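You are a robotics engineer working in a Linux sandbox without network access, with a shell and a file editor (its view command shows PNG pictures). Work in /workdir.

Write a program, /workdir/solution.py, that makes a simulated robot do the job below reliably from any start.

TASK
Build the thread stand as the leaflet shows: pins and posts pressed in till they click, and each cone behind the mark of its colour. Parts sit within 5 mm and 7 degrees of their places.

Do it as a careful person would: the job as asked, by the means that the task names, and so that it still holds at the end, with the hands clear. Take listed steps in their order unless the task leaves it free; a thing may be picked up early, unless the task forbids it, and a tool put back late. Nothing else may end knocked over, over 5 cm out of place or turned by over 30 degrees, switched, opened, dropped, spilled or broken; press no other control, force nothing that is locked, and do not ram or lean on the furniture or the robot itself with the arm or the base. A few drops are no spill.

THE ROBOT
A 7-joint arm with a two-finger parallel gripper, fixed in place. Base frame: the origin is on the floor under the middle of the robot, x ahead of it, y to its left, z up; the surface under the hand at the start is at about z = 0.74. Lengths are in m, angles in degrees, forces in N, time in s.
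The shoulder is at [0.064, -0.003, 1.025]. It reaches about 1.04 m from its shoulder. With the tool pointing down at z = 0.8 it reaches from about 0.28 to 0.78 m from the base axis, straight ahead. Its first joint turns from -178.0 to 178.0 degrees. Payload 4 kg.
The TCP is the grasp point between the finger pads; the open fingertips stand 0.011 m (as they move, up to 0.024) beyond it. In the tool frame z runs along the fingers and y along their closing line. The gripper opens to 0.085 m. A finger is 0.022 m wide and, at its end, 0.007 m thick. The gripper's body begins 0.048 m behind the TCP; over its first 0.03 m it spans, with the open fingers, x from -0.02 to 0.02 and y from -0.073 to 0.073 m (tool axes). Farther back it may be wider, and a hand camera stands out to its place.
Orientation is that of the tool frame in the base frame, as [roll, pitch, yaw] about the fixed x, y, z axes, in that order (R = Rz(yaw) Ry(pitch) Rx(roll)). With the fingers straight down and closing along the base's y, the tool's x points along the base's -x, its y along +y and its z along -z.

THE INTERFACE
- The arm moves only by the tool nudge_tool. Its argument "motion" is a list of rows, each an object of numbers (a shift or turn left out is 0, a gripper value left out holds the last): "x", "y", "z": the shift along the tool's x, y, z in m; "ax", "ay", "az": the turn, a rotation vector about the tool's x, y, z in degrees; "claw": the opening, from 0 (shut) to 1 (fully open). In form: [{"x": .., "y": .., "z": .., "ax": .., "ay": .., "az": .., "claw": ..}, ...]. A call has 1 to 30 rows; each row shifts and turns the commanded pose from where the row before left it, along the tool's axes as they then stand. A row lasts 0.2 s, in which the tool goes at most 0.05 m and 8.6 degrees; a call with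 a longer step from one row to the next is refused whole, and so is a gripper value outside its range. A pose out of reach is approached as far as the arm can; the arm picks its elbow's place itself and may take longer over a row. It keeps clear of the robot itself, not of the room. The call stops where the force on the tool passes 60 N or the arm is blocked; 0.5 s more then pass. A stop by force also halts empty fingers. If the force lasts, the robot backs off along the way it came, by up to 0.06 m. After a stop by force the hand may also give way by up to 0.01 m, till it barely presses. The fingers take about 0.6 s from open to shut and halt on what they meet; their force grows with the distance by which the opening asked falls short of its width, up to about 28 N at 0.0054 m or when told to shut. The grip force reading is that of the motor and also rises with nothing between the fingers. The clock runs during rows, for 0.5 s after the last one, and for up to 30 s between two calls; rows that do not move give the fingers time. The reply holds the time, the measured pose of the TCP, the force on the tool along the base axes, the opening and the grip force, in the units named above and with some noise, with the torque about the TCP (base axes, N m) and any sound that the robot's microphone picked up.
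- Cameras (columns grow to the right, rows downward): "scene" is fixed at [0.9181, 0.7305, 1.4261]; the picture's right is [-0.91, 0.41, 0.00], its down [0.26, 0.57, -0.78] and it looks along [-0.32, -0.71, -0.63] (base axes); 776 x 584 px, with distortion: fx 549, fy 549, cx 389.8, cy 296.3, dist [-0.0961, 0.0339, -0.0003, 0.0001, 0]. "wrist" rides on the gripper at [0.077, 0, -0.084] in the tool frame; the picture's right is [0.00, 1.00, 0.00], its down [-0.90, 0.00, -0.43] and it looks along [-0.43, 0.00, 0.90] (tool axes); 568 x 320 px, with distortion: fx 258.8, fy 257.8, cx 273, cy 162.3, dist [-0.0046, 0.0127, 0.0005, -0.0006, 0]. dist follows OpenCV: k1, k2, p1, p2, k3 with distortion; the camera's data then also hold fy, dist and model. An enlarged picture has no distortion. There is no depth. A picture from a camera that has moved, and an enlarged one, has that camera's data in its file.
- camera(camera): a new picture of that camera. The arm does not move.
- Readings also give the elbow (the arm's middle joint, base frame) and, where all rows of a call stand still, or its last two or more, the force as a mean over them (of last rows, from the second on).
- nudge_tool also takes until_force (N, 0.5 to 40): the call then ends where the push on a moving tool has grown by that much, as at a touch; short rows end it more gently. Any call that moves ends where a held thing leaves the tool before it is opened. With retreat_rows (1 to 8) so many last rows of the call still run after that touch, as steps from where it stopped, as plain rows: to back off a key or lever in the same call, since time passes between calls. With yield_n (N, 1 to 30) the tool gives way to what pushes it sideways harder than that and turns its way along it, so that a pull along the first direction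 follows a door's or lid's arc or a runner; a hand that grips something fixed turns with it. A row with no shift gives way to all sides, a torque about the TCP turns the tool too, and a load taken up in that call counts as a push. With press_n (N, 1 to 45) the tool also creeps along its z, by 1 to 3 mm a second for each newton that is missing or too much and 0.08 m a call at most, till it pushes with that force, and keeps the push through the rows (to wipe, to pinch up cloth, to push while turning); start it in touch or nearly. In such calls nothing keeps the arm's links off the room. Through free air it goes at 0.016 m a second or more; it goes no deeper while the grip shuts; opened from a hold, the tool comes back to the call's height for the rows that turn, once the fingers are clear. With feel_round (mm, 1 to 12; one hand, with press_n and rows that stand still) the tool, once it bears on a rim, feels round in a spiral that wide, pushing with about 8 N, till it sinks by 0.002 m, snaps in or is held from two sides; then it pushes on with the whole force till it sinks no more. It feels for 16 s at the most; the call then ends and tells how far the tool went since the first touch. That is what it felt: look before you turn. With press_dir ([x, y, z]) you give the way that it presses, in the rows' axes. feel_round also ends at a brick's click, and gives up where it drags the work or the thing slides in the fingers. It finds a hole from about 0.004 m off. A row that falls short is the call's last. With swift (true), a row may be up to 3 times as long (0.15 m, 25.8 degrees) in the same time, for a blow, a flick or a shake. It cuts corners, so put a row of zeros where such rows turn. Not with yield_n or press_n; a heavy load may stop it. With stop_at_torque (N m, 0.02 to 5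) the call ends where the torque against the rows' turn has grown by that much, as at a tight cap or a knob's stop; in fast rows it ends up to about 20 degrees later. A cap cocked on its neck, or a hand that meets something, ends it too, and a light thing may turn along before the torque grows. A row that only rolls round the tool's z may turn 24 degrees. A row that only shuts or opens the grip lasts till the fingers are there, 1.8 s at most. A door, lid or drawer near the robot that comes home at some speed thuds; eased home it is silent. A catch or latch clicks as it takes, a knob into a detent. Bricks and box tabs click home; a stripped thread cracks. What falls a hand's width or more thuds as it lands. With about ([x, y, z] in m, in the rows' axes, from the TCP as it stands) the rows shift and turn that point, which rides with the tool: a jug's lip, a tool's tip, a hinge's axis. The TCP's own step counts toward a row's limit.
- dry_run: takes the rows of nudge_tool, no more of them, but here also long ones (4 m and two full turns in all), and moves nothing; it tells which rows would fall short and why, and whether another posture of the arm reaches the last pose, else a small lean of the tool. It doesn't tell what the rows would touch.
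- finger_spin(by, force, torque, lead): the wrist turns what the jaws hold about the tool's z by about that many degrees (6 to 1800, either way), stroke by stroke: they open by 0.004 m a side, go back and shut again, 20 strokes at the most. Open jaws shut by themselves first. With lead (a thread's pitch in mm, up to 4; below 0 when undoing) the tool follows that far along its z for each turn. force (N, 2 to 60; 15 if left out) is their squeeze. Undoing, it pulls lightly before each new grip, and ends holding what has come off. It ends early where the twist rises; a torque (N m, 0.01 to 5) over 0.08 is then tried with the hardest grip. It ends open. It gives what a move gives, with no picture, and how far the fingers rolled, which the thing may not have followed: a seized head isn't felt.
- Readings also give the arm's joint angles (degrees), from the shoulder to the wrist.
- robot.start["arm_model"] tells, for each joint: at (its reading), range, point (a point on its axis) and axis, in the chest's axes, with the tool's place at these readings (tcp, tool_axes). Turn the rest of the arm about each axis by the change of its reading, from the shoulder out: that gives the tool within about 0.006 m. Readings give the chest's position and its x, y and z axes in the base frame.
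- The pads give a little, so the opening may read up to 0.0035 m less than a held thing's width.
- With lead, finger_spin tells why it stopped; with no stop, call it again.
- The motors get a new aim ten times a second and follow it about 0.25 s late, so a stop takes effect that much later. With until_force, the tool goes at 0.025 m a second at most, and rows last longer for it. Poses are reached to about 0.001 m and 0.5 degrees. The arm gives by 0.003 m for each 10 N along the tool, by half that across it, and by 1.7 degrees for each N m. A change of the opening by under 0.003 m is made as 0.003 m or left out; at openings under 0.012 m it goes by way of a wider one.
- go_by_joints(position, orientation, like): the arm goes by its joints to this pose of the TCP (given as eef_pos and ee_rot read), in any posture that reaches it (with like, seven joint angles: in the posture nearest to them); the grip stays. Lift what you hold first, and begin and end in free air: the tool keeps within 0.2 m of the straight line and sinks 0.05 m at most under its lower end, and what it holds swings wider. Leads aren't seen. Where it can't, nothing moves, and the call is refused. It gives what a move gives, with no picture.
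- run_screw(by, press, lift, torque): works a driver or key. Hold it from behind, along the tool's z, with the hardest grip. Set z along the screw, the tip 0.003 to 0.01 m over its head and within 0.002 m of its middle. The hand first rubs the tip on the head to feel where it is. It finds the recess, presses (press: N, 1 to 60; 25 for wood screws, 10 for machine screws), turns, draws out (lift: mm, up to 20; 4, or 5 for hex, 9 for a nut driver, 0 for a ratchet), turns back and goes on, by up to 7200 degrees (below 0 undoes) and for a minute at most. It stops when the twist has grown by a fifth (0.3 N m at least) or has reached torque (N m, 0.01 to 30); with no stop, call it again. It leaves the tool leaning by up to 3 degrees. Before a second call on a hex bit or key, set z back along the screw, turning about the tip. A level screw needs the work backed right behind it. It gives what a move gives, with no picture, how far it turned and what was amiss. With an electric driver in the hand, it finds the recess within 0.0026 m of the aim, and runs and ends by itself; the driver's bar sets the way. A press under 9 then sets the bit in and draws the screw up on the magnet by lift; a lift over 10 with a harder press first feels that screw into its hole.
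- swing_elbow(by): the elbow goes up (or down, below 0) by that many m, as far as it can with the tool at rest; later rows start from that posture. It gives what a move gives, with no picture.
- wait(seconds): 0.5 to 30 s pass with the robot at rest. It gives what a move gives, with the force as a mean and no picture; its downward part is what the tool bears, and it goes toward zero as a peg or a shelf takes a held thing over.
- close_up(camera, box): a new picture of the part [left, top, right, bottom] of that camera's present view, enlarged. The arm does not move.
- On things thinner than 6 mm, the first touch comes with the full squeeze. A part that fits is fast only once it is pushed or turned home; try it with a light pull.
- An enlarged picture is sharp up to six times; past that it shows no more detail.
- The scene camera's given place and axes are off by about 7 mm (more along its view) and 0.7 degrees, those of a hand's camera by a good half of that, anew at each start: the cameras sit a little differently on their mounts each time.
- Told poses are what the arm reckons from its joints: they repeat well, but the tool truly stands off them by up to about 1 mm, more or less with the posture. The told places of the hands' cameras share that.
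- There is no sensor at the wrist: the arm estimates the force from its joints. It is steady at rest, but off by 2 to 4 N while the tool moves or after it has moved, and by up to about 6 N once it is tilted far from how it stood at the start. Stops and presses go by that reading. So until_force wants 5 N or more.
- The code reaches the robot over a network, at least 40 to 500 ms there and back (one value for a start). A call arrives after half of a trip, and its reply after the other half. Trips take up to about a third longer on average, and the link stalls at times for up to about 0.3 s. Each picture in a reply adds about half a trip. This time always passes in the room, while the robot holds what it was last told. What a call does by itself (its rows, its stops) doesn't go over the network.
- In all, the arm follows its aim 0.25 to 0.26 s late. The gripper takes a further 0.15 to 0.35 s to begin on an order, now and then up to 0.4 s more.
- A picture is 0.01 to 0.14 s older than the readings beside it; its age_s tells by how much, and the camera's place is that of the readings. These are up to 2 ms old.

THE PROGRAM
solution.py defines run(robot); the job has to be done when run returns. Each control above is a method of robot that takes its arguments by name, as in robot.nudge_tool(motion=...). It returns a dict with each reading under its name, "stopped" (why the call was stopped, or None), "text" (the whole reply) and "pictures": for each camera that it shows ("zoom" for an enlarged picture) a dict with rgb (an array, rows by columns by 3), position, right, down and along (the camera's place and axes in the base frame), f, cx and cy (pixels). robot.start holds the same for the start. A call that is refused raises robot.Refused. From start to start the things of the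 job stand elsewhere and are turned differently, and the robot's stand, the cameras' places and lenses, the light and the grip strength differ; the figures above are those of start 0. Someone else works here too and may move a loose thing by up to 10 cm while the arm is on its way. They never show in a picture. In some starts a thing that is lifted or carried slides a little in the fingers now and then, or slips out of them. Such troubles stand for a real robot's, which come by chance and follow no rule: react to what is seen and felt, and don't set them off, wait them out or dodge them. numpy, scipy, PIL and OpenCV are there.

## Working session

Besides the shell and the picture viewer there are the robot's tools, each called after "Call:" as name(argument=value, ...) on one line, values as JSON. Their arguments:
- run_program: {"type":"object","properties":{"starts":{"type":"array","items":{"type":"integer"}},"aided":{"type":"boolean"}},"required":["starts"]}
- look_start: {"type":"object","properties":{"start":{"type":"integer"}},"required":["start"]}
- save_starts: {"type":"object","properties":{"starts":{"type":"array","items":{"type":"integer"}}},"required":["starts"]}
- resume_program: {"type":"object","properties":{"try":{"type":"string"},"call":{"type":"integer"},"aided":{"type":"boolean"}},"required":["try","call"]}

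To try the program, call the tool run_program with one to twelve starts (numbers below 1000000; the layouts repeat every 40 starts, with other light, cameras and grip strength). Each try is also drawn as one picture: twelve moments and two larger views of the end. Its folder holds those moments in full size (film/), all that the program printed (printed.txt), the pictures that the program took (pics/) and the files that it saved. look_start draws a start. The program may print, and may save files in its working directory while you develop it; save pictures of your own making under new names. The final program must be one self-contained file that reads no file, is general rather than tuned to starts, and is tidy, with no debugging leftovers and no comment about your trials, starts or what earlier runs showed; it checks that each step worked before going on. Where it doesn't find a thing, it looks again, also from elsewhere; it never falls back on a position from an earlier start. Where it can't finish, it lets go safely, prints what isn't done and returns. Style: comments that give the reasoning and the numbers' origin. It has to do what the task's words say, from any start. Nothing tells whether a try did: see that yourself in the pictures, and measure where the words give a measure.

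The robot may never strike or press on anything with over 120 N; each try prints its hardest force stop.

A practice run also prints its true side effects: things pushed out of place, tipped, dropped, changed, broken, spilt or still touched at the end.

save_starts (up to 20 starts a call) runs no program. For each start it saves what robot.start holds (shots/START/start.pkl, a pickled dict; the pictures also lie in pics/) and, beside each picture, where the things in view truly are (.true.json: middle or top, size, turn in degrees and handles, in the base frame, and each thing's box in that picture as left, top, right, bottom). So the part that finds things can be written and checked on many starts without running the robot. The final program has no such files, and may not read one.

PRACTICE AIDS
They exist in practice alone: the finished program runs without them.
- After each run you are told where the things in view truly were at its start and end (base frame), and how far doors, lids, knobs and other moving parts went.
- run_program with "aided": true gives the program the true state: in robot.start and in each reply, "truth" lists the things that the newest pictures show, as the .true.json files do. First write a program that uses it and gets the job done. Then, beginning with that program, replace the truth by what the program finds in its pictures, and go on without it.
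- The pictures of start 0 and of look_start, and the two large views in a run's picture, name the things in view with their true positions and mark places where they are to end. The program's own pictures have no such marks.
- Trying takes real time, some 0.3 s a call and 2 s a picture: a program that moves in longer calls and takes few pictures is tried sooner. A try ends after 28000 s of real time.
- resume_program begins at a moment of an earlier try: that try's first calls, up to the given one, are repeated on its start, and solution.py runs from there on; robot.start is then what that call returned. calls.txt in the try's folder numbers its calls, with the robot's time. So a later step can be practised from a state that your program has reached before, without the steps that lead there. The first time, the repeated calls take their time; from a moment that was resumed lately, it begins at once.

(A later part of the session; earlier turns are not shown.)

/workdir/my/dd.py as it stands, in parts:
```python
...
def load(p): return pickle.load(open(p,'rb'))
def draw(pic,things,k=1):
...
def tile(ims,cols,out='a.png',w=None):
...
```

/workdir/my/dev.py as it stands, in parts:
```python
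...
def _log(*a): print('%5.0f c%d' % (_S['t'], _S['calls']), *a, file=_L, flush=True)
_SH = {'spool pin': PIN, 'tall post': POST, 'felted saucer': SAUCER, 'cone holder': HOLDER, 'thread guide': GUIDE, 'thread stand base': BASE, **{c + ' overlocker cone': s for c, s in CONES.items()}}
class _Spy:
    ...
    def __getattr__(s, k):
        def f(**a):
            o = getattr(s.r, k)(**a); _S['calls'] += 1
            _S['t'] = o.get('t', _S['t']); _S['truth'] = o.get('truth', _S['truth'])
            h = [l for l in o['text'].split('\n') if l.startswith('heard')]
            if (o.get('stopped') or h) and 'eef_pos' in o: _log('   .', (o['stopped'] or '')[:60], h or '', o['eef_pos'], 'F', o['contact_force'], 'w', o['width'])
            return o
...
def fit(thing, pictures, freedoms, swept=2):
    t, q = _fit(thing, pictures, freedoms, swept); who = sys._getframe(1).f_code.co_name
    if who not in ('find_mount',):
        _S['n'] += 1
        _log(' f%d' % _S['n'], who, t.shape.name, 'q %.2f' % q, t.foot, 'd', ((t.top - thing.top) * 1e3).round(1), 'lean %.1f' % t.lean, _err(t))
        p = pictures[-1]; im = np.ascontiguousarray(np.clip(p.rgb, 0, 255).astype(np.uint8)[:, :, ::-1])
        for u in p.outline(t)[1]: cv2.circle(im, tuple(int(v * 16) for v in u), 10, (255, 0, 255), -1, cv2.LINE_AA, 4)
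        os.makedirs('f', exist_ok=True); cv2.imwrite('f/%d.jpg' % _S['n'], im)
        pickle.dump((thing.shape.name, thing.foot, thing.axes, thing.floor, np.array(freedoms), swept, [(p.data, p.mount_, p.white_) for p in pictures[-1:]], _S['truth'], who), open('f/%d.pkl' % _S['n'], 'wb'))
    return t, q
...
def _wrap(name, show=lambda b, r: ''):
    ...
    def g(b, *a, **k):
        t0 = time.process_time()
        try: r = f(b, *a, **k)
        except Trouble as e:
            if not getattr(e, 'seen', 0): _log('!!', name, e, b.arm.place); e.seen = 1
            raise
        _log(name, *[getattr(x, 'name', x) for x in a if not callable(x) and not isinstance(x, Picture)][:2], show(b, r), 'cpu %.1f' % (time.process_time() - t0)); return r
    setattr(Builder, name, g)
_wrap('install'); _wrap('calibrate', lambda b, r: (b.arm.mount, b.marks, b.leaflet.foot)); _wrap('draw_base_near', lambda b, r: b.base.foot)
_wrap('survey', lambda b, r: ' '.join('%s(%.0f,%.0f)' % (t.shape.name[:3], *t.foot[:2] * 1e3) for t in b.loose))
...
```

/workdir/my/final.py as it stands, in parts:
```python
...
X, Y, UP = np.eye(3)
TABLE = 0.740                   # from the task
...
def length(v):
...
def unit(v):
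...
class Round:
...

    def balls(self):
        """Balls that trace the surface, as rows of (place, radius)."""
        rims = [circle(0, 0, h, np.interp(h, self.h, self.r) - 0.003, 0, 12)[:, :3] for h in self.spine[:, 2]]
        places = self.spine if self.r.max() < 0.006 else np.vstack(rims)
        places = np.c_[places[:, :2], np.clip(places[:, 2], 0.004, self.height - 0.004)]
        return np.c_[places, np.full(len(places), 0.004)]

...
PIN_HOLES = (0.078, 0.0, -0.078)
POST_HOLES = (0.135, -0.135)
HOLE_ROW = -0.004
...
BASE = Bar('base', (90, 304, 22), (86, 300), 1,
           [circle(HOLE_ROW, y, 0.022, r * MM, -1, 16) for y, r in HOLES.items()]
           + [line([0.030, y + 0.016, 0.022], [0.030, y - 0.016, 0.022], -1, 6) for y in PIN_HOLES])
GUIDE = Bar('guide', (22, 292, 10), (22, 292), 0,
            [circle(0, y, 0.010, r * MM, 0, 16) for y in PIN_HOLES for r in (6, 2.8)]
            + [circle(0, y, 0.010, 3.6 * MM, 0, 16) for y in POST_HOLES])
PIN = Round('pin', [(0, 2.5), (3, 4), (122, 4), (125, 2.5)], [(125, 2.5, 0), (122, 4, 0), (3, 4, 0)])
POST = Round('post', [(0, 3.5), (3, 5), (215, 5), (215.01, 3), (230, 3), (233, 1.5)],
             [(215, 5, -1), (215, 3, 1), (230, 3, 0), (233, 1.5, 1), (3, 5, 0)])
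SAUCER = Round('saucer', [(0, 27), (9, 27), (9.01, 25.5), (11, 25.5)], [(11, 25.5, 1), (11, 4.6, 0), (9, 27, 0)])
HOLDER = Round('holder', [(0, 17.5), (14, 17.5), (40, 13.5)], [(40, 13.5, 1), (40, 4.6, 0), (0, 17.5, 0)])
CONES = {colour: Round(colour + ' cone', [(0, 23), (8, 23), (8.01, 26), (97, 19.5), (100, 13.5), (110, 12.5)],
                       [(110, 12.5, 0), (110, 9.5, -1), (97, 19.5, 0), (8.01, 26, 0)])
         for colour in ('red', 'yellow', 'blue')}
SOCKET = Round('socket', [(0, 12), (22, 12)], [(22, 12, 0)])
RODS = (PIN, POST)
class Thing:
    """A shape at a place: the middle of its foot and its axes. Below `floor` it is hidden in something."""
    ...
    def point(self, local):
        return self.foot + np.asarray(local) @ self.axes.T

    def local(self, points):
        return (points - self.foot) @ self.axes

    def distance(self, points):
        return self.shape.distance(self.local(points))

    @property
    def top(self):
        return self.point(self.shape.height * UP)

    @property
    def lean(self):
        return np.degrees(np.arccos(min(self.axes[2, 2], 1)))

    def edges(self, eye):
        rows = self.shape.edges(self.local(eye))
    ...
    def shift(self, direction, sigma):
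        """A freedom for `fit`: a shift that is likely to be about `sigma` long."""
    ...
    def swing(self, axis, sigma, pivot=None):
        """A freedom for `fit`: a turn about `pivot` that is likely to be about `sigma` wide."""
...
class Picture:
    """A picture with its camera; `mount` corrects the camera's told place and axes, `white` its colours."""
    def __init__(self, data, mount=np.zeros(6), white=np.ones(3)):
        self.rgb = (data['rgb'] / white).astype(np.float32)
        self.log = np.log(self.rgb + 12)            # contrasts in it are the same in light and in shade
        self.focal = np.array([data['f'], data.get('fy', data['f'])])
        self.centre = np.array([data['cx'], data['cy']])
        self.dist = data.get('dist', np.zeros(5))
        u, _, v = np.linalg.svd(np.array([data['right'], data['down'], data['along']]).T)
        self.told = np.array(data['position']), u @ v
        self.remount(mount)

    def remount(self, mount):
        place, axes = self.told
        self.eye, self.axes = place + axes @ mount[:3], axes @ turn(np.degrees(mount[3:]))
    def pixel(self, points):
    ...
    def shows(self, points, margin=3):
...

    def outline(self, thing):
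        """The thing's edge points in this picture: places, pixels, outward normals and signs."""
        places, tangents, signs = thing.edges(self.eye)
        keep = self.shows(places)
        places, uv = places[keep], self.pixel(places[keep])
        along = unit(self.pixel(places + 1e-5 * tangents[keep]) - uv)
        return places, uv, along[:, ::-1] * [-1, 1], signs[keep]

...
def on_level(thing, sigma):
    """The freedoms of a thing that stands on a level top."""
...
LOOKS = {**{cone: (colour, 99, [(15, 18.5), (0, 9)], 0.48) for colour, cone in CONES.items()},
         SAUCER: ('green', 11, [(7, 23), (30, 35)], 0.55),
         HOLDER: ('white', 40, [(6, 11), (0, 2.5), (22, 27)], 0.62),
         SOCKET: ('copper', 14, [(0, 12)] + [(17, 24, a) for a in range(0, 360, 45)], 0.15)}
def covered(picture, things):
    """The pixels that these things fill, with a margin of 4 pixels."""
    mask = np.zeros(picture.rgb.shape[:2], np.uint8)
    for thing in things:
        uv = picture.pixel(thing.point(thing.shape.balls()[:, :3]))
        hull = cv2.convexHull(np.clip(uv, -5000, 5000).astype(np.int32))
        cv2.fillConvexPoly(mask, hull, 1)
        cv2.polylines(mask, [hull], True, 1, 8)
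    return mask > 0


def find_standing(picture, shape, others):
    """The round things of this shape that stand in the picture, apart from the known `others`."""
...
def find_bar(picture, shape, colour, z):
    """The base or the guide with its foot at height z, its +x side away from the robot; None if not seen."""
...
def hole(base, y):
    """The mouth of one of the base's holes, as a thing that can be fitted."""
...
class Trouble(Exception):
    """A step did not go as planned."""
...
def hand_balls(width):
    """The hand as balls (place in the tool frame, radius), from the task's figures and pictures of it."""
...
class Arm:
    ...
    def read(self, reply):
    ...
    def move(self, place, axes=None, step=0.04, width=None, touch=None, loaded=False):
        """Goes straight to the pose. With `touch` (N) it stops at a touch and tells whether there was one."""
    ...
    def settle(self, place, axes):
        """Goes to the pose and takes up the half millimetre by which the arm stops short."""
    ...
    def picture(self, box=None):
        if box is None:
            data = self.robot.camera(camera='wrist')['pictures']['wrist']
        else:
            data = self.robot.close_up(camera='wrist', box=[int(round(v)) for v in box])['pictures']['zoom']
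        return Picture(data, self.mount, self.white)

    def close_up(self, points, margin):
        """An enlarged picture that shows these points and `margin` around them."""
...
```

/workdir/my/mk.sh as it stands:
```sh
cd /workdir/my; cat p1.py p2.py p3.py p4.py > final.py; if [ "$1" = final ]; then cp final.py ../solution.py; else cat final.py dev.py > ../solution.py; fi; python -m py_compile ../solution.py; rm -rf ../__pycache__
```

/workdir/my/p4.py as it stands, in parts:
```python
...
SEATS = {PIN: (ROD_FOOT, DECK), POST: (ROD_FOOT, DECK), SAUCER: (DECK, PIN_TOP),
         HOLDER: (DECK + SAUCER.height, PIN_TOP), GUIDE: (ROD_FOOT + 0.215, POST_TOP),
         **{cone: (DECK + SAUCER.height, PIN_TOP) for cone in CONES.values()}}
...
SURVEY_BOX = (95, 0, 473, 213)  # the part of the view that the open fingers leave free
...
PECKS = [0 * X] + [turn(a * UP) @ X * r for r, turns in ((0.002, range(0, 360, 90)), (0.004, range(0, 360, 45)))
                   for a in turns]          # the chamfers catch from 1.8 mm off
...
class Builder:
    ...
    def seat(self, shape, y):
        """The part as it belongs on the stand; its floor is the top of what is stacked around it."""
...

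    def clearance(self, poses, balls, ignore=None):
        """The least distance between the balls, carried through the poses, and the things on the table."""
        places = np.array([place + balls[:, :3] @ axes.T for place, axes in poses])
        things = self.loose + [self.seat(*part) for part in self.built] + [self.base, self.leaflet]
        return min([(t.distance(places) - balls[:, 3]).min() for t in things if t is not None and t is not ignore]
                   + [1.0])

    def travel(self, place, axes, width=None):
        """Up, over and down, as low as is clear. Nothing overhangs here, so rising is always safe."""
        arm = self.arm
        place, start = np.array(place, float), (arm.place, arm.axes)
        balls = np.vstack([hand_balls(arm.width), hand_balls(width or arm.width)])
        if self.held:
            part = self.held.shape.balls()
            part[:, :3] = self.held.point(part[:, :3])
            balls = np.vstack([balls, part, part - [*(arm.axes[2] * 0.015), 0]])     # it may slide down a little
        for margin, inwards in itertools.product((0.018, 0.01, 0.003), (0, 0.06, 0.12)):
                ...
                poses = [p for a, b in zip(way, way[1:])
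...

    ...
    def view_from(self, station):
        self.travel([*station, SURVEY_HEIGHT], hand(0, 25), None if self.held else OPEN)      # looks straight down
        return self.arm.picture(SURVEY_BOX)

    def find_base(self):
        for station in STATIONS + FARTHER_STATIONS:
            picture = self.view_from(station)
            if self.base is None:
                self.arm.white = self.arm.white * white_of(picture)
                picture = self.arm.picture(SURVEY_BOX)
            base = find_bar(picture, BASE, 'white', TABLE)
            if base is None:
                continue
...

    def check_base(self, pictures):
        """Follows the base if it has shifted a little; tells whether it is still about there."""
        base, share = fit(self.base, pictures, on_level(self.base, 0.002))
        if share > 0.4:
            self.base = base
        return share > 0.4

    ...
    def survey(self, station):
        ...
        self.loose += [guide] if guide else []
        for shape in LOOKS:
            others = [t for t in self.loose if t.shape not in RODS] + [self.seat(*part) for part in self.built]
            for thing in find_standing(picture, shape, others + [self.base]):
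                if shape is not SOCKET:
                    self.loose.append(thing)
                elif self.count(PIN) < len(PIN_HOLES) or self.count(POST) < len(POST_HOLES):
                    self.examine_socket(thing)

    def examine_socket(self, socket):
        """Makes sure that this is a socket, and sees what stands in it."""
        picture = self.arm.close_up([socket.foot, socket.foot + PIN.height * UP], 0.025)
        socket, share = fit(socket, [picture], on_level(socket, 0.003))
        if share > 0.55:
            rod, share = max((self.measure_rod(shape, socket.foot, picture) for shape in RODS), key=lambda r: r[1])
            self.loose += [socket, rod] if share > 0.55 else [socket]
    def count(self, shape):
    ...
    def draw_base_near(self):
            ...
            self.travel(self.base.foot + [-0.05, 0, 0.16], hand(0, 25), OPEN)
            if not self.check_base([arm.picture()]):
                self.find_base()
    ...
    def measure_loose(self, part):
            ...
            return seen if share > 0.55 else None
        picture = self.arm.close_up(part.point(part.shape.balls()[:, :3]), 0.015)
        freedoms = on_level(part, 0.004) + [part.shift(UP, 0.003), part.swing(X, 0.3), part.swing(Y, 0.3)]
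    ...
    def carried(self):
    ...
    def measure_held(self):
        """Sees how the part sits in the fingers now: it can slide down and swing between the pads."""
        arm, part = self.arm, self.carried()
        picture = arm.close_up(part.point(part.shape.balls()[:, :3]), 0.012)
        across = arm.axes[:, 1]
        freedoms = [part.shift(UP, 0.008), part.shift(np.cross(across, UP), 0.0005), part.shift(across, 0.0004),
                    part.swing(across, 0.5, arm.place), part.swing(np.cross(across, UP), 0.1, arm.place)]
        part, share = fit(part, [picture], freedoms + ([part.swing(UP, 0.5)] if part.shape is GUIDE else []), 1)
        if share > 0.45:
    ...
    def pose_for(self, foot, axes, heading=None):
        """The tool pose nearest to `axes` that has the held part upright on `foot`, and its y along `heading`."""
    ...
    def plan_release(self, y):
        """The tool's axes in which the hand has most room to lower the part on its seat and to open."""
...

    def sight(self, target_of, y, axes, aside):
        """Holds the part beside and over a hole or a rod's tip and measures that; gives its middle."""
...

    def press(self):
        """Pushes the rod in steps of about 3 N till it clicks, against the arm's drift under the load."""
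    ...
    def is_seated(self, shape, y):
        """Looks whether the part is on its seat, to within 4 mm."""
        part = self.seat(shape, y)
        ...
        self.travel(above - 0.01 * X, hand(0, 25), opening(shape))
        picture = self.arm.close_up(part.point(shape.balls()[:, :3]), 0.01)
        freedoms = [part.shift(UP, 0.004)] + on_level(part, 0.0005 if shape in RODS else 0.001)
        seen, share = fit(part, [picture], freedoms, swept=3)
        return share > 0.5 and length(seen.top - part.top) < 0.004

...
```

```bash
cd /workdir/my; python - <<'E'
def sub(f, *pairs):
    s=open(f).read()
    for a,b in pairs:
        assert s.count(a)==1,(f,s.count(a),a)
        s=s.replace(a,b)
    open(f,'w').write(s)
sub('p1.py',
("""    @property
    def top(self):""","""    def balls(self):
        balls = self.shape.balls()
        return np.c_[self.point(balls[:, :3]), balls[:, 3]]

    @property
    def top(self):"""),
("""        self.remount(mount)

""","""        self.remount(mount)
        self.blockers = np.zeros((0, 4))            # balls (place, radius) that hide what is behind them

"""),
("""    def outline(self, thing):""","""    def hide_behind(self, things):
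        self.blockers = np.vstack([self.blockers] + [t.balls() + [0, 0, 0, 0.002] for t in things])
        return self

    def hidden(self, points):
        centres, radii = self.blockers[:, :3] - self.eye, self.blockers[:, 3]
        along = unit(points - self.eye) @ centres.T
        in_line = length(centres) ** 2 - along ** 2 < radii ** 2
        return (in_line & (along > radii) & (along < length(points - self.eye)[:, None] - radii)).any(1)

    def outline(self, thing):"""),
("keep = self.shows(places)\n","keep = self.shows(places) & ~self.hidden(places)\n"),
)
sub('p2.py',("picture.pixel(thing.point(thing.shape.balls()[:, :3]))","picture.pixel(thing.balls()[:, :3])"))
sub('p3.py',("""        return Picture(data, self.mount, self.white)
""","""        picture, balls = Picture(data, self.mount, self.white), hand_balls(self.width)
        picture.blockers = np.c_[self.place + balls[:, :3] @ self.axes.T, balls[:, 3]]
        return picture
"""))
sub('p4.py',
("""            part = self.held.shape.balls()
            part[:, :3] = self.held.point(part[:, :3])
""","""            part = self.held.balls()
"""),
("""    def clearance(self, poses, balls, ignore=None):""","""    def stand(self):
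        return [self.seat(*part) for part in self.built]

    def clearance(self, poses, balls, ignore=None):"""),
("things = self.loose + [self.seat(*part) for part in self.built] + [self.base, self.leaflet]","things = self.loose + self.stand() + [self.base, self.leaflet]"),
("""        return self.arm.picture(SURVEY_BOX)

    def find_base""","""        return self.arm.picture(SURVEY_BOX)

    def hide_parts(self, picture):
        \"\"\"Marks what the parts on the stand and in the hand hide of the base.\"\"\"
        return picture.hide_behind(self.stand() + ([self.carried()] if self.held else []))

    def find_base"""),
("""            base = find_bar(picture, BASE, 'white', TABLE)
""","""            base = find_bar(self.hide_parts(picture), BASE, 'white', TABLE)
"""),
("""    def check_base(self, pictures):""","""    def check_base(self):"""),
("base, share = fit(self.base, pictures, on_level(self.base, 0.002))\n        if share > 0.4:\n            self.base = base\n        return share > 0.4",
 "base, share = fit(self.base, [self.hide_parts(self.arm.picture())], on_level(self.base, 0.002))\n        if share > 0.55:\n            self.base = base\n        return share > 0.55"),
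("if not self.check_base([arm.picture()]):","if not self.check_base():"),
("""        for shape in LOOKS:
            others = [t for t in self.loose if t.shape not in RODS] + [self.seat(*part) for part in self.built]
            for thing in find_standing(picture, shape, others + [self.base]):
                if shape is not SOCKET:
                    self.loose.append(thing)
                elif self.count(PIN) < len(PIN_HOLES) or self.count(POST) < len(POST_HOLES):
                    self.examine_socket(thing)
""","""        for shape in LOOKS:
            others = [t for t in self.loose if t.shape not in RODS] + self.stand() + [self.base]
            found = find_standing(picture, shape, others)
            if shape is not SOCKET:
                self.loose += found
            else:
                empty = [s for s in self.loose if s.shape is SOCKET and picture.shows(s.top)
                         and not any(r.shape in RODS and length(r.foot - s.foot) < 0.01 for r in self.loose)]
                for socket in found + empty:
                    if self.count(PIN) < len(PIN_HOLES) or self.count(POST) < len(POST_HOLES):
                        self.examine_socket(socket)
"""),
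("""        socket, share = fit(socket, [picture], on_level(socket, 0.003))
        if share > 0.55:
            rod, share""","""        self.loose = [t for t in self.loose if t is not socket]
        socket, share = fit(socket, [picture], on_level(socket, 0.003))
        if share > 0.55:
            rod, share"""),
("picture = self.arm.close_up(part.point(part.shape.balls()[:, :3]), 0.015)","picture = self.arm.close_up(part.balls()[:, :3], 0.015)"),
("picture = arm.close_up(part.point(part.shape.balls()[:, :3]), 0.012)","picture = arm.close_up(part.balls()[:, :3], 0.012)"),
("if part.shape is GUIDE else []), 1)","if part.shape is GUIDE else []), 3)"),
("picture = self.arm.close_up(part.point(shape.balls()[:, :3]), 0.01)","picture = self.arm.close_up(part.balls()[:, :3], 0.01)"),
("return share > 0.5 and length(seen.top - part.top) < 0.004","return share > 0.5 and length(seen.top - part.top) < 0.006"),
("to within 4 mm","to within 6 mm"),
)
s=open('p4.py').read()
a=s.index("    def sight(self"); b=s.index("    def press(self")
s=s[:a]+'''    def sight(self, y, axes, aside):
        """Holds the part beside and over what it goes in or on, and measures the middle of that."""
        arm, shape = self.arm, self.held.shape
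        for _ in range(2):
            middle = self.base.point([HOLE_ROW, y, SEATS[shape][1] - TABLE])
            self.travel(*self.pose_for(middle + aside + 0.035 * UP, axes))
            base_seen = shape is not GUIDE and self.check_base()        # the guide hides the base
            if shape in RODS:
                target = hole(self.base, y)
                freedoms = on_level(target, 0.0006)
            elif shape in CONES.values():       # a cone is wide inside: it is the holder that centres it
                target = self.seat(HOLDER, y)
                freedoms = on_level(target, 0.001)
            else:                               # even when clicked in, a rod can lean by 2.4 degrees
                target = self.seat(POST if shape is GUIDE else PIN, y)
                freedoms = [target.swing(X, 0.8), target.swing(Y, 0.8)] + on_level(target, 0.0005)
            seen, share = fit(target, [arm.close_up(target.top, 0.014)], freedoms)
            if share > 0.5 or base_seen:
                return np.r_[(seen if share > 0.5 else target).top[:2], middle[2]]
            self.find_base()
        raise Trouble('its place on the stand was not seen')

    def line_up(self, y):
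        """Measures the held part and its seat; gives the tool's place where they meet, at home, and its axes."""
        shape, axes = self.held.shape, self.plan_release(y)
        outward, heading = unit(axes[:, 0] * [1, 1, 0]), None
        if shape is GUIDE:
            aside = -0.04 * outward - 0.035 * unit(self.base.foot * [1, 1, 0])
            ends = [self.sight(at, axes, aside) for at in POST_HOLES]
            middle, heading = np.mean(ends, 0), ends[0] - ends[1]
        else:
            middle = self.sight(y, axes, -(shape.r.max() + 0.014) * outward)
        self.measure_held()
        meeting, axes = self.pose_for(middle, axes, heading)
        home = meeting + (self.seat(shape, y).foot - middle) * (1 if shape in (SAUCER, HOLDER) else UP)
        return meeting, home, axes

    def insert(self, y):
        """Lowers the held part on its seat by touch; if it lands on a rim, it feels round for the way in."""
        arm, shape = self.arm, self.held.shape
        meeting, home, axes = self.line_up(y)
        depth = meeting[2] - home[2]
        arm.move(meeting + 0.03 * UP, axes)
        arm.clicked = False
        for peck in PECKS:
            arm.settle(meeting + peck + 0.006 * UP, axes)
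            for _ in range(2):      # the force estimate drifts, so a stop on the way down gets a second go
                arm.move(home + peck - 0.008 * UP, step=0.007, touch=6)
                sunk = meeting[2] - arm.place[2]
                if not 0.007 < sunk < depth - 0.007:
                    break
            if sunk > 0.007 or arm.clicked:
                break
            arm.move([*arm.place[:2], meeting[2] + 0.006], step=0.007, loaded=True)
        else:
            raise Trouble('it does not find its way in')
        if shape in RODS:
            self.press()
        elif sunk < depth - 0.007:
            raise Trouble('it sticks on the way down')

'''+s[b:]
open('p4.py','w').write(s)
sub('dev.py',
("""            h = [l for""","""            _S['j'] = o.get('joint angles', _S.get('j'))
            for k in o.get('truth', []):
                key = k['name']; c = np.array(k['centre']); old = _S.setdefault('pos', {}).setdefault(key, [])
                if not any(length(c - q) < 0.008 for q in old):
                    old.append(c); b = _S.get('b')
                    if _S['calls'] > 25 and not (b and b.held and b.held.shape is _SH.get(key)) and key in _SH: _log('   ~moved', key, c, 'tilt', k['tilt'], 'tcp', b.arm.place if b else '')
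            h = [l for"""),
("_log('   .', (o['stopped'] or '')[:60]","_log('   .', 'touch' if 'changed by as much' in (o['stopped'] or '') else (o['stopped'] or '')[:90]"),
("        t0 = time.process_time()\n","        t0 = time.process_time(); _S['b'] = b\n"),
("_log('!!', name, e, b.arm.place)","_log('!!', name, e, b.arm.place, _S['j'])"),
("_wrap('install');","_wrap('install', lambda b, r: _S['j']);"),
("[(p.data, p.mount_, p.white_) for p","[(p.data, p.mount_, p.white_, p.blockers) for p"),
)
E
cat > sub.py <<'E'
def sub(f, *pairs):
    s=open(f).read()
    for a,b in pairs:
        assert s.count(a)==1,(f,s.count(a),a)
        s=s.replace(a,b)
    open(f,'w').write(s)
def span(f, a, b, new):
    s=open(f).read(); i=s.index(a); j=s.index(b,i) if b else len(s)
    open(f,'w').write(s[:i]+new+s[j:])
E
sh mk.sh; python - <<'E'
import sys; sys.path.insert(0,'/workdir/my')
import os; os.chdir('/workdir/my')
from final import *
import pickle
from dd import draw,tile
np.set_printoptions(precision=2,suppress=True)
SH={s.name:s for s in (PIN,POST,SAUCER,HOLDER,GUIDE,BASE,*CONES.values())}
ims=[]
for n in (26,32,38,43,89,95,116):
    name,foot,axes,floor,fr,sw,pics,truth,who=pickle.load(open(f'/workdir/runs/016_start3/f/{n}.pkl','rb'))
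    p=Picture(*pics[0][:3]); t=Thing(SH[name],foot,axes,floor)
    s,q=fit(t,[p],fr,3); print(n,name,q,(s.top-t.top)*1e3,s.lean); ims.append(draw(p,[s]))
tile(ims,3)
E
```

```text
26 pin 0.7583333333333333 [ 0.05 -1.13  0.21] 0.2287635986868862
32 pin 0.825 [-0.   -1.26  0.47] 0.24098921140622534
38 pin 0.8416666666666667 [ 0.11 -0.9   0.  ] 0.026047023872658826
43 saucer 0.9479166666666666 [ 0.85 -0.8   0.48] 0.3477764270757748
89 post 0.6918604651162791 [-0.08 -1.06  0.86] 0.190229499772414
95 post 0.686046511627907 [-0.11 -0.73  0.12] 0.11125219728475341
116 guide 0.8080808080808081 [-0.04 -1.09  0.37] 10.070687831681273
```

```bash
cd /workdir/my; python - <<'E'
from sub import *
sub('p4.py',("part.shift(np.cross(across, UP), 0.0005), part.shift(across, 0.0004),","part.shift(np.cross(across, UP), 0.0007), part.shift(across, 0.0007),"))
E
sh mk.sh; cat > lg.sh <<'E'
# summary of logs: lg.sh RUNNO
for d in /workdir/runs/$1_*; do echo "== $(basename $d) $(tail -1 $d/printed.txt | cut -c1-80) | $(tail -1 $d/log.txt | cut -c1-12)"; grep -a '!!\|~moved\|Traceback\|Error\|left the\|thud' $d/log.txt | cut -c1-170 | head -${2:-12}; done
E
```

```text
(no output)
```

Call:
run_program(starts=[101,102,103,109,110,111,112,113], aided=true)

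```text
start 101: the program ran to its end; ended at 0 s after 0 calls; force stops 0; side effects: none; picture: runs/017_start101/film.png
truly, at the start (base frame, m): thread stand base middle [0.75, -0.01, 0.751], turned 90.0 degrees; felted saucer middle [0.75, -0.225, 0.753], turned 90.0 degrees; cone holder middle [0.75, 0.247, 0.768], turned 90.0 degrees; red overlocker cone middle [0.66, 0.327, 0.803], turned 90.0 degrees; felted saucer middle [0.66, -0.225, 0.753], turned 90.0 degrees; cone holder middle [0.66, 0.247, 0.768], turned 90.0 degrees; yellow overlocker cone middle [0.57, 0.327, 0.803], turned 90.0 degrees; felted saucer middle [0.57, -0.225, 0.753], turned 90.0 degrees; cone holder middle [0.57, 0.247, 0.768], turned 90.0 degrees; blue overlocker cone middle [0.75, 0.327, 0.803], turned 90.0 degrees; thread guide middle [0.66, -0.365, 0.761], turned 180.0 degrees; spool pin middle [0.75, 0.187, 0.81], turned 90.0 degrees; spool pin middle [0.66, 0.187, 0.81], turned 90.0 degrees; spool pin middle [0.57, 0.187, 0.81], turned 90.0 degrees; tall post middle [0.69, -0.305, 0.864], turned 90.0 degrees; tall post middle [0.59, -0.305, 0.864], turned 90.0 degrees
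truly, at the end (base frame, m): thread stand base middle [0.75, -0.01, 0.751], turned 90.0 degrees; felted saucer middle [0.75, -0.225, 0.753], turned 90.0 degrees; cone holder middle [0.75, 0.247, 0.768], turned 90.0 degrees; red overlocker cone middle [0.66, 0.327, 0.803], turned 90.0 degrees; felted saucer middle [0.66, -0.225, 0.753], turned 90.0 degrees; cone holder middle [0.66, 0.247, 0.768], turned 90.0 degrees; yellow overlocker cone middle [0.57, 0.327, 0.803], turned 90.0 degrees; felted saucer middle [0.57, -0.225, 0.753], turned 90.0 degrees; cone holder middle [0.57, 0.247, 0.768], turned 90.0 degrees; blue overlocker cone middle [0.75, 0.327, 0.803], turned 90.0 degrees; thread guide middle [0.66, -0.365, 0.761], turned 180.0 degrees; spool pin middle [0.75, 0.187, 0.81], turned 90.0 degrees; spool pin middle [0.66, 0.187, 0.81], turned 90.0 degrees; spool pin middle [0.57, 0.187, 0.81], turned 90.0 degrees; tall post middle [0.69, -0.305, 0.864], turned 90.0 degrees; tall post middle [0.59, -0.305, 0.864], turned 90.0 degrees
 = Arm(robot)
               ~~~^^^^^^^
  File "solution.py", line 591, in __init__
    self.lens = self.picture()
                ~~~~~~~~~~~~^^
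  File "solution.py", line 665, in picture
    data = self.robot.camera(camera='wrist')['pictures']['wrist']
           ~~~~~~~~~~~~~~~~~^^^^^^^^^^^^^^^^
  File "solution.py", line 1179, in f
    o = getattr(s.r, k)(**a); _S['calls'] += 1
                     ^
UnboundLocalError: cannot access local variable 'k' where it is not associated with a value

start 102: the program ran to its end; ended at 0 s after 0 calls; force stops 0; side effects: none; picture: runs/017_start102/film.png
truly, at the start (base frame, m): thread stand base middle [0.75, -0.01, 0.751], turned 90.0 degrees; felted saucer middle [0.75, -0.225, 0.753], turned 90.0 degrees; cone holder middle [0.75, 0.247, 0.768], turned 90.0 degrees; red overlocker cone middle [0.66, 0.327, 0.803], turned 90.0 degrees; felted saucer middle [0.66, -0.225, 0.753], turned 90.0 degrees; cone holder middle [0.66, 0.247, 0.768], turned 90.0 degrees; yellow overlocker cone middle [0.57, 0.327, 0.803], turned 90.0 degrees; felted saucer middle [0.57, -0.225, 0.753], turned 90.0 degrees; cone holder middle [0.57, 0.247, 0.768], turned 90.0 degrees; blue overlocker cone middle [0.75, 0.327, 0.803], turned 90.0 degrees; thread guide middle [0.66, -0.365, 0.761], turned 180.0 degrees; spool pin middle [0.75, 0.187, 0.81], turned 90.0 degrees; spool pin middle [0.66, 0.187, 0.81], turned 90.0 degrees; spool pin middle [0.57, 0.187, 0.81], turned 90.0 degrees; tall post middle [0.69, -0.305, 0.864], turned 90.0 degrees; tall post middle [0.59, -0.305, 0.864], turned 90.0 degrees
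truly, at the end (base frame, m): thread stand base middle [0.75, -0.01, 0.751], turned 90.0 degrees; felted saucer middle [0.75, -0.225, 0.753], turned 90.0 degrees; cone holder middle [0.75, 0.247, 0.768], turned 90.0 degrees; red overlocker cone middle [0.66, 0.327, 0.803], turned 90.0 degrees; felted saucer middle [0.66, -0.225, 0.753], turned 90.0 degrees; cone holder middle [0.66, 0.247, 0.768], turned 90.0 degrees; yellow overlocker cone middle [0.57, 0.327, 0.803], turned 90.0 degrees; felted saucer middle [0.57, -0.225, 0.753], turned 90.0 degrees; cone holder middle [0.57, 0.247, 0.768], turned 90.0 degrees; blue overlocker cone middle [0.75, 0.327, 0.803], turned 90.0 degrees; thread guide middle [0.66, -0.365, 0.761], turned 180.0 degrees; spool pin middle [0.75, 0.187, 0.81], turned 90.0 degrees; spool pin middle [0.66, 0.187, 0.81], turned 90.0 degrees; spool pin middle [0.57, 0.187, 0.81], turned 90.0 degrees; tall post middle [0.69, -0.305, 0.864], turned 90.0 degrees; tall post middle [0.59, -0.305, 0.864], turned 90.0 degrees
 = Arm(robot)
               ~~~^^^^^^^
  File "solution.py", line 591, in __init__
    self.lens = self.picture()
                ~~~~~~~~~~~~^^
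  File "solution.py", line 665, in picture
    data = self.robot.camera(camera='wrist')['pictures']['wrist']
           ~~~~~~~~~~~~~~~~~^^^^^^^^^^^^^^^^
  File "solution.py", line 1179, in f
    o = getattr(s.r, k)(**a); _S['calls'] += 1
                     ^
UnboundLocalError: cannot access local variable 'k' where it is not associated with a value

start 103: the program ran to its end; ended at 0 s after 0 calls; force stops 0; side effects: none; picture: runs/017_start103/film.png
truly, at the start (base frame, m): thread stand base middle [0.75, -0.01, 0.751], turned 90.0 degrees; felted saucer middle [0.75, -0.225, 0.753], turned 90.0 degrees; cone holder middle [0.75, 0.247, 0.768], turned 90.0 degrees; red overlocker cone middle [0.66, 0.327, 0.803], turned 90.0 degrees; felted saucer middle [0.66, -0.225, 0.753], turned 90.0 degrees; cone holder middle [0.66, 0.247, 0.768], turned 90.0 degrees; yellow overlocker cone middle [0.57, 0.327, 0.803], turned 90.0 degrees; felted saucer middle [0.57, -0.225, 0.753], turned 90.0 degrees; cone holder middle [0.57, 0.247, 0.768], turned 90.0 degrees; blue overlocker cone middle [0.75, 0.327, 0.803], turned 90.0 degrees; thread guide middle [0.66, -0.365, 0.761], turned 180.0 degrees; spool pin middle [0.75, 0.187, 0.81], turned 90.0 degrees; spool pin middle [0.66, 0.187, 0.81], turned 90.0 degrees; spool pin middle [0.57, 0.187, 0.81], turned 90.0 degrees; tall post middle [0.69, -0.305, 0.864], turned 90.0 degrees; tall post middle [0.59, -0.305, 0.864], turned 90.0 degrees
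truly, at the end (base frame, m): thread stand base middle [0.75, -0.01, 0.751], turned 90.0 degrees; felted saucer middle [0.75, -0.225, 0.753], turned 90.0 degrees; cone holder middle [0.75, 0.247, 0.768], turned 90.0 degrees; red overlocker cone middle [0.66, 0.327, 0.803], turned 90.0 degrees; felted saucer middle [0.66, -0.225, 0.753], turned 90.0 degrees; cone holder middle [0.66, 0.247, 0.768], turned 90.0 degrees; yellow overlocker cone middle [0.57, 0.327, 0.803], turned 90.0 degrees; felted saucer middle [0.57, -0.225, 0.753], turned 90.0 degrees; cone holder middle [0.57, 0.247, 0.768], turned 90.0 degrees; blue overlocker cone middle [0.75, 0.327, 0.803], turned 90.0 degrees; thread guide middle [0.66, -0.365, 0.761], turned 180.0 degrees; spool pin middle [0.75, 0.187, 0.81], turned 90.0 degrees; spool pin middle [0.66, 0.187, 0.81], turned 90.0 degrees; spool pin middle [0.57, 0.187, 0.81], turned 90.0 degrees; tall post middle [0.69, -0.305, 0.864], turned 90.0 degrees; tall post middle [0.59, -0.305, 0.864], turned 90.0 degrees
 = Arm(robot)
               ~~~^^^^^^^
  File "solution.py", line 591, in __init__
    self.lens = self.picture()
                ~~~~~~~~~~~~^^
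  File "solution.py", line 665, in picture
    data = self.robot.camera(camera='wrist')['pictures']['wrist']
           ~~~~~~~~~~~~~~~~~^^^^^^^^^^^^^^^^
  File "solution.py", line 1179, in f
    o = getattr(s.r, k)(**a); _S['calls'] += 1
                     ^
UnboundLocalError: cannot access local variable 'k' where it is not associated with a value

start 109: the program ran to its end; ended at 0 s after 0 calls; force stops 0; side effects: none; picture: runs/017_start109/film.png
truly, at the start (base frame, m): thread stand base middle [0.75, -0.01, 0.751], turned 90.0 degrees; felted saucer middle [0.75, -0.225, 0.753], turned 90.0 degrees; cone holder middle [0.757, 0.253, 0.768], turned 89.0 degrees; red overlocker cone middle [0.668, 0.334, 0.803], turned 89.0 degrees; felted saucer middle [0.66, -0.225, 0.753], turned 90.0 degrees; cone holder middle [0.667, 0.254, 0.768], turned 89.0 degrees; yellow overlocker cone middle [0.578, 0.336, 0.803], turned 89.0 degrees; felted saucer middle [0.57, -0.225, 0.753], turned 90.0 degrees; cone holder middle [0.577, 0.256, 0.768], turned 89.0 degrees; blue overlocker cone middle [0.758, 0.333, 0.803], turned 89.0 degrees; thread guide middle [0.66, -0.365, 0.761], turned 180.0 degrees; spool pin middle [0.756, 0.193, 0.81], turned 89.0 degrees; spool pin middle [0.666, 0.194, 0.81], turned 89.0 degrees; spool pin middle [0.576, 0.196, 0.81], turned 89.0 degrees; tall post middle [0.69, -0.305, 0.864], turned 90.0 degrees; tall post middle [0.59, -0.305, 0.864], turned 90.0 degrees
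truly, at the end (base frame, m): thread stand base middle [0.75, -0.01, 0.751], turned 90.0 degrees; felted saucer middle [0.75, -0.225, 0.753], turned 90.0 degrees; cone holder middle [0.757, 0.253, 0.768], turned 89.0 degrees; red overlocker cone middle [0.668, 0.334, 0.803], turned 89.0 degrees; felted saucer middle [0.66, -0.225, 0.753], turned 90.0 degrees; cone holder middle [0.667, 0.254, 0.768], turned 89.0 degrees; yellow overlocker cone middle [0.578, 0.336, 0.803], turned 89.0 degrees; felted saucer middle [0.57, -0.225, 0.753], turned 90.0 degrees; cone holder middle [0.577, 0.256, 0.768], turned 89.0 degrees; blue overlocker cone middle [0.758, 0.333, 0.803], turned 89.0 degrees; thread guide middle [0.66, -0.365, 0.761], turned 180.0 degrees; spool pin middle [0.756, 0.193, 0.81], turned 89.0 degrees; spool pin middle [0.666, 0.194, 0.81], turned 89.0 degrees; spool pin middle [0.576, 0.196, 0.81], turned 89.0 degrees; tall post middle [0.69, -0.305, 0.864], turned 90.0 degrees; tall post middle [0.59, -0.305, 0.864], turned 90.0 degrees
 = Arm(robot)
               ~~~^^^^^^^
  File "solution.py", line 591, in __init__
    self.lens = self.picture()
                ~~~~~~~~~~~~^^
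  File "solution.py", line 665, in picture
    data = self.robot.camera(camera='wrist')['pictures']['wrist']
           ~~~~~~~~~~~~~~~~~^^^^^^^^^^^^^^^^
  File "solution.py", line 1179, in f
    o = getattr(s.r, k)(**a); _S['calls'] += 1
                     ^
UnboundLocalError: cannot access local variable 'k' where it is not associated with a value

start 110: the program ran to its end; ended at 0 s after 0 calls; force stops 0; side effects: none; picture: runs/017_start110/film.png
truly, at the start (base frame, m): thread stand base middle [0.75, -0.01, 0.751], turned 90.0 degrees; felted saucer middle [0.75, -0.225, 0.753], turned 90.0 degrees; cone holder middle [0.75, 0.247, 0.768], turned 90.0 degrees; red overlocker cone middle [0.66, 0.327, 0.803], turned 90.0 degrees; felted saucer middle [0.66, -0.225, 0.753], turned 90.0 degrees; cone holder middle [0.66, 0.247, 0.768], turned 90.0 degrees; yellow overlocker cone middle [0.57, 0.327, 0.803], turned 90.0 degrees; felted saucer middle [0.57, -0.225, 0.753], turned 90.0 degrees; cone holder middle [0.57, 0.247, 0.768], turned 90.0 degrees; blue overlocker cone middle [0.75, 0.327, 0.803], turned 90.0 degrees; thread guide middle [0.66, -0.365, 0.761], turned 180.0 degrees; spool pin middle [0.75, 0.187, 0.81], turned 90.0 degrees; spool pin middle [0.66, 0.187, 0.81], turned 90.0 degrees; spool pin middle [0.57, 0.187, 0.81], turned 90.0 degrees; tall post middle [0.69, -0.305, 0.864], turned 90.0 degrees; tall post middle [0.59, -0.305, 0.864], turned 90.0 degrees
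truly, at the end (base frame, m): thread stand base middle [0.75, -0.01, 0.751], turned 90.0 degrees; felted saucer middle [0.75, -0.225, 0.753], turned 90.0 degrees; cone holder middle [0.75, 0.247, 0.768], turned 90.0 degrees; red overlocker cone middle [0.66, 0.327, 0.803], turned 90.0 degrees; felted saucer middle [0.66, -0.225, 0.753], turned 90.0 degrees; cone holder middle [0.66, 0.247, 0.768], turned 90.0 degrees; yellow overlocker cone middle [0.57, 0.327, 0.803], turned 90.0 degrees; felted saucer middle [0.57, -0.225, 0.753], turned 90.0 degrees; cone holder middle [0.57, 0.247, 0.768], turned 90.0 degrees; blue overlocker cone middle [0.75, 0.327, 0.803], turned 90.0 degrees; thread guide middle [0.66, -0.365, 0.761], turned 180.0 degrees; spool pin middle [0.75, 0.187, 0.81], turned 90.0 degrees; spool pin middle [0.66, 0.187, 0.81], turned 90.0 degrees; spool pin middle [0.57, 0.187, 0.81], turned 90.0 degrees; tall post middle [0.69, -0.305, 0.864], turned 90.0 degrees; tall post middle [0.59, -0.305, 0.864], turned 90.0 degrees
 = Arm(robot)
               ~~~^^^^^^^
  File "solution.py", line 591, in __init__
    self.lens = self.picture()
                ~~~~~~~~~~~~^^
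  File "solution.py", line 665, in picture
    data = self.robot.camera(camera='wrist')['pictures']['wrist']
           ~~~~~~~~~~~~~~~~~^^^^^^^^^^^^^^^^
  File "solution.py", line 1179, in f
    o = getattr(s.r, k)(**a); _S['calls'] += 1
                     ^
UnboundLocalError: cannot access local variable 'k' where it is not associated with a value

start 111: the program ran to its end; ended at 0 s after 0 calls; force stops 0; side effects: none; picture: runs/017_start111/film.png
truly, at the start (base frame, m): thread stand base middle [0.75, -0.01, 0.751], turned 90.0 degrees; felted saucer middle [0.755, -0.228, 0.753], turned 90.0 degrees; cone holder middle [0.75, 0.247, 0.768], turned 90.0 degrees; red overlocker cone middle [0.66, 0.327, 0.803], turned 90.0 degrees; felted saucer middle [0.665, -0.228, 0.753], turned 90.0 degrees; cone holder middle [0.66, 0.247, 0.768], turned 90.0 degrees; yellow overlocker cone middle [0.57, 0.327, 0.803], turned 90.0 degrees; felted saucer middle [0.575, -0.227, 0.753], turned 90.0 degrees; cone holder middle [0.57, 0.247, 0.768], turned 90.0 degrees; blue overlocker cone middle [0.75, 0.327, 0.803], turned 90.0 degrees; thread guide middle [0.665, -0.368, 0.761], turned 180.0 degrees; spool pin middle [0.75, 0.187, 0.81], turned 90.0 degrees; spool pin middle [0.66, 0.187, 0.81], turned 90.0 degrees; spool pin middle [0.57, 0.187, 0.81], turned 90.0 degrees; tall post middle [0.695, -0.308, 0.864], turned 90.0 degrees; tall post middle [0.595, -0.307, 0.864], turned 90.0 degrees
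truly, at the end (base frame, m): thread stand base middle [0.75, -0.01, 0.751], turned 90.0 degrees; felted saucer middle [0.755, -0.228, 0.753], turned 90.0 degrees; cone holder middle [0.75, 0.247, 0.768], turned 90.0 degrees; red overlocker cone middle [0.66, 0.327, 0.803], turned 90.0 degrees; felted saucer middle [0.665, -0.228, 0.753], turned 90.0 degrees; cone holder middle [0.66, 0.247, 0.768], turned 90.0 degrees; yellow overlocker cone middle [0.57, 0.327, 0.803], turned 90.0 degrees; felted saucer middle [0.575, -0.227, 0.753], turned 90.0 degrees; cone holder middle [0.57, 0.247, 0.768], turned 90.0 degrees; blue overlocker cone middle [0.75, 0.327, 0.803], turned 90.0 degrees; thread guide middle [0.665, -0.368, 0.761], turned 180.0 degrees; spool pin middle [0.75, 0.187, 0.81], turned 90.0 degrees; spool pin middle [0.66, 0.187, 0.81], turned 90.0 degrees; spool pin middle [0.57, 0.187, 0.81], turned 90.0 degrees; tall post middle [0.695, -0.308, 0.864], turned 90.0 degrees; tall post middle [0.595, -0.307, 0.864], turned 90.0 degrees
 = Arm(robot)
               ~~~^^^^^^^
  File "solution.py", line 591, in __init__
    self.lens = self.picture()
                ~~~~~~~~~~~~^^
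  File "solution.py", line 665, in picture
    data = self.robot.camera(camera='wrist')['pictures']['wrist']
           ~~~~~~~~~~~~~~~~~^^^^^^^^^^^^^^^^
  File "solution.py", line 1179, in f
    o = getattr(s.r, k)(**a); _S['calls'] += 1
                     ^
UnboundLocalError: cannot access local variable 'k' where it is not associated with a value

start 112: the program ran to its end; ended at 0 s after 0 calls; force stops 0; side effects: none; picture: runs/017_start112/film.png
truly, at the start (base frame, m): thread stand base middle [0.75, -0.01, 0.751], turned 90.0 degrees; felted saucer middle [0.75, -0.225, 0.753], turned 90.0 degrees; cone holder middle [0.75, 0.247, 0.768], turned 90.0 degrees; red overlocker cone middle [0.66, 0.327, 0.803], turned 90.0 degrees; felted saucer middle [0.66, -0.225, 0.753], turned 90.0 degrees; cone holder middle [0.66, 0.247, 0.768], turned 90.0 degrees; yellow overlocker cone middle [0.57, 0.327, 0.803], turned 90.0 degrees; felted saucer middle [0.57, -0.225, 0.753], turned 90.0 degrees; cone holder middle [0.57, 0.247, 0.768], turned 90.0 degrees; blue overlocker cone middle [0.75, 0.327, 0.803], turned 90.0 degrees; thread guide middle [0.66, -0.365, 0.761], turned 180.0 degrees; spool pin middle [0.75, 0.187, 0.81], turned 90.0 degrees; spool pin middle [0.66, 0.187, 0.81], turned 90.0 degrees; spool pin middle [0.57, 0.187, 0.81], turned 90.0 degrees; tall post middle [0.69, -0.305, 0.864], turned 90.0 degrees; tall post middle [0.59, -0.305, 0.864], turned 90.0 degrees
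truly, at the end (base frame, m): thread stand base middle [0.75, -0.01, 0.751], turned 90.0 degrees; felted saucer middle [0.75, -0.225, 0.753], turned 90.0 degrees; cone holder middle [0.75, 0.247, 0.768], turned 90.0 degrees; red overlocker cone middle [0.66, 0.327, 0.803], turned 90.0 degrees; felted saucer middle [0.66, -0.225, 0.753], turned 90.0 degrees; cone holder middle [0.66, 0.247, 0.768], turned 90.0 degrees; yellow overlocker cone middle [0.57, 0.327, 0.803], turned 90.0 degrees; felted saucer middle [0.57, -0.225, 0.753], turned 90.0 degrees; cone holder middle [0.57, 0.247, 0.768], turned 90.0 degrees; blue overlocker cone middle [0.75, 0.327, 0.803], turned 90.0 degrees; thread guide middle [0.66, -0.365, 0.761], turned 180.0 degrees; spool pin middle [0.75, 0.187, 0.81], turned 90.0 degrees; spool pin middle [0.66, 0.187, 0.81], turned 90.0 degrees; spool pin middle [0.57, 0.187, 0.81], turned 90.0 degrees; tall post middle [0.69, -0.305, 0.864], turned 90.0 degrees; tall post middle [0.59, -0.305, 0.864], turned 90.0 degrees
 = Arm(robot)
               ~~~^^^^^^^
  File "solution.py", line 591, in __init__
    self.lens = self.picture()
                ~~~~~~~~~~~~^^
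  File "solution.py", line 665, in picture
    data = self.robot.camera(camera='wrist')['pictures']['wrist']
           ~~~~~~~~~~~~~~~~~^^^^^^^^^^^^^^^^
  File "solution.py", line 1179, in f
    o = getattr(s.r, k)(**a); _S['calls'] += 1
                     ^
UnboundLocalError: cannot access local variable 'k' where it is not associated with a value

start 113: the program ran to its end; ended at 0 s after 0 calls; force stops 0; side effects: none; picture: runs/017_start113/film.png
truly, at the start (base frame, m): thread stand base middle [0.75, -0.01, 0.751], turned 90.0 degrees; felted saucer middle [0.75, -0.225, 0.753], turned 90.0 degrees; cone holder middle [0.75, 0.247, 0.768], turned 90.0 degrees; red overlocker cone middle [0.66, 0.327, 0.803], turned 90.0 degrees; felted saucer middle [0.66, -0.225, 0.753], turned 90.0 degrees; cone holder middle [0.66, 0.247, 0.768], turned 90.0 degrees; yellow overlocker cone middle [0.57, 0.327, 0.803], turned 90.0 degrees; felted saucer middle [0.57, -0.225, 0.753], turned 90.0 degrees; cone holder middle [0.57, 0.247, 0.768], turned 90.0 degrees; blue overlocker cone middle [0.75, 0.327, 0.803], turned 90.0 degrees; thread guide middle [0.66, -0.365, 0.761], turned 180.0 degrees; spool pin middle [0.75, 0.187, 0.81], turned 90.0 degrees; spool pin middle [0.66, 0.187, 0.81], turned 90.0 degrees; spool pin middle [0.57, 0.187, 0.81], turned 90.0 degrees; tall post middle [0.69, -0.305, 0.864], turned 90.0 degrees; tall post middle [0.59, -0.305, 0.864], turned 90.0 degrees
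truly, at the end (base frame, m): thread stand base middle [0.75, -0.01, 0.751], turned 90.0 degrees; felted saucer middle [0.75, -0.225, 0.753], turned 90.0 degrees; cone holder middle [0.75, 0.247, 0.768], turned 90.0 degrees; red overlocker cone middle [0.66, 0.327, 0.803], turned 90.0 degrees; felted saucer middle [0.66, -0.225, 0.753], turned 90.0 degrees; cone holder middle [0.66, 0.247, 0.768], turned 90.0 degrees; yellow overlocker cone middle [0.57, 0.327, 0.803], turned 90.0 degrees; felted saucer middle [0.57, -0.225, 0.753], turned 90.0 degrees; cone holder middle [0.57, 0.247, 0.768], turned 90.0 degrees; blue overlocker cone middle [0.75, 0.327, 0.803], turned 90.0 degrees; thread guide middle [0.66, -0.365, 0.761], turned 180.0 degrees; spool pin middle [0.75, 0.187, 0.81], turned 90.0 degrees; spool pin middle [0.66, 0.187, 0.81], turned 90.0 degrees; spool pin middle [0.57, 0.187, 0.81], turned 90.0 degrees; tall post middle [0.69, -0.305, 0.864], turned 90.0 degrees; tall post middle [0.59, -0.305, 0.864], turned 90.0 degrees
 = Arm(robot)
               ~~~^^^^^^^
  File "solution.py", line 591, in __init__
    self.lens = self.picture()
                ~~~~~~~~~~~~^^
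  File "solution.py", line 665, in picture
    data = self.robot.camera(camera='wrist')['pictures']['wrist']
           ~~~~~~~~~~~~~~~~~^^^^^^^^^^^^^^^^
  File "solution.py", line 1179, in f
    o = getattr(s.r, k)(**a); _S['calls'] += 1
                     ^
UnboundLocalError: cannot access local variable 'k' where it is not associated with a value
```

```bash
sh /workdir/my/lg.sh 017
```

```text
== 017_start101  | UnboundLocal
Traceback (most recent call last):
UnboundLocalError: cannot access local variable 'k' where it is not associated with a value
== 017_start102  | UnboundLocal
Traceback (most recent call last):
UnboundLocalError: cannot access local variable 'k' where it is not associated with a value
== 017_start103  | UnboundLocal
Traceback (most recent call last):
UnboundLocalError: cannot access local variable 'k' where it is not associated with a value
== 017_start109  | UnboundLocal
Traceback (most recent call last):
UnboundLocalError: cannot access local variable 'k' where it is not associated with a value
== 017_start110  | UnboundLocal
Traceback (most recent call last):
UnboundLocalError: cannot access local variable 'k' where it is not associated with a value
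== 017_start111  | UnboundLocal
Traceback (most recent call last):
UnboundLocalError: cannot access local variable 'k' where it is not associated with a value
== 017_start112  | UnboundLocal
Traceback (most recent call last):
UnboundLocalError: cannot access local variable 'k' where it is not associated with a value
== 017_start113  | UnboundLocal
Traceback (most recent call last):
UnboundLocalError: cannot access local variable 'k' where it is not associated with a value
```

```bash
cd /workdir/my; python - <<'E'
from sub import *
sub('dev.py',("""            for k in o.get('truth', []):
                key = k['name']; c = np.array(k['centre']);""","""            for th in o.get('truth', []):
                key = th['name']; c = np.array(th['centre']);"""),("'tilt', k['tilt'], 'tcp'","'tilt', th['tilt'], 'tcp'"))
E
sh mk.sh; cat > smoke.py <<'E'
import pickle,runpy,os,numpy as np
from scipy.spatial.transform import Rotation as R
os.makedirs('/tmp/sm',exist_ok=True); os.chdir('/tmp/sm')
S=pickle.load(open('/workdir/shots/0/start.pkl','rb'))
class Rb:
    class Refused(Exception): pass
    start=S; p=np.array(S['eef_pos']); A=R.from_euler('xyz',S['ee_rot'],degrees=True).as_matrix(); w=.085
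    def rep(s): return {**{k:v for k,v in S.items() if k!='pictures'},'eef_pos':list(s.p),'ee_rot':list(R.from_matrix(s.A).as_euler('xyz',degrees=True)),'width':s.w,'truth':[dict(name='spool pin',centre=[0,0,0],tilt=0)]}
    def nudge_tool(s,motion,**k):
        for r in motion:
            s.p=s.p+s.A@[r.get(c,0) for c in 'xyz']; s.A=s.A@R.from_rotvec([r.get('a'+c,0) for c in 'xyz'],degrees=True).as_matrix(); s.w=r.get('claw',s.w/.085)*.085
        return s.rep()
    def go_by_joints(s,position,orientation,like): s.p=np.array(position); s.A=R.from_euler('xyz',orientation,degrees=True).as_matrix(); return s.rep()
    def camera(s,camera): return dict(text='',stopped=None,pictures={camera:S['pictures'][camera]})
    def close_up(s,camera,box): return dict(text='',stopped=None,pictures={'zoom':S['pictures'][camera]})
runpy.run_path('/workdir/solution.py')['run'](Rb())
E
python smoke.py; python -m pyflakes final.py 2>&1 | head
```

```text
Not finished: the base was not found
python3.13: No module named pyflakes
```

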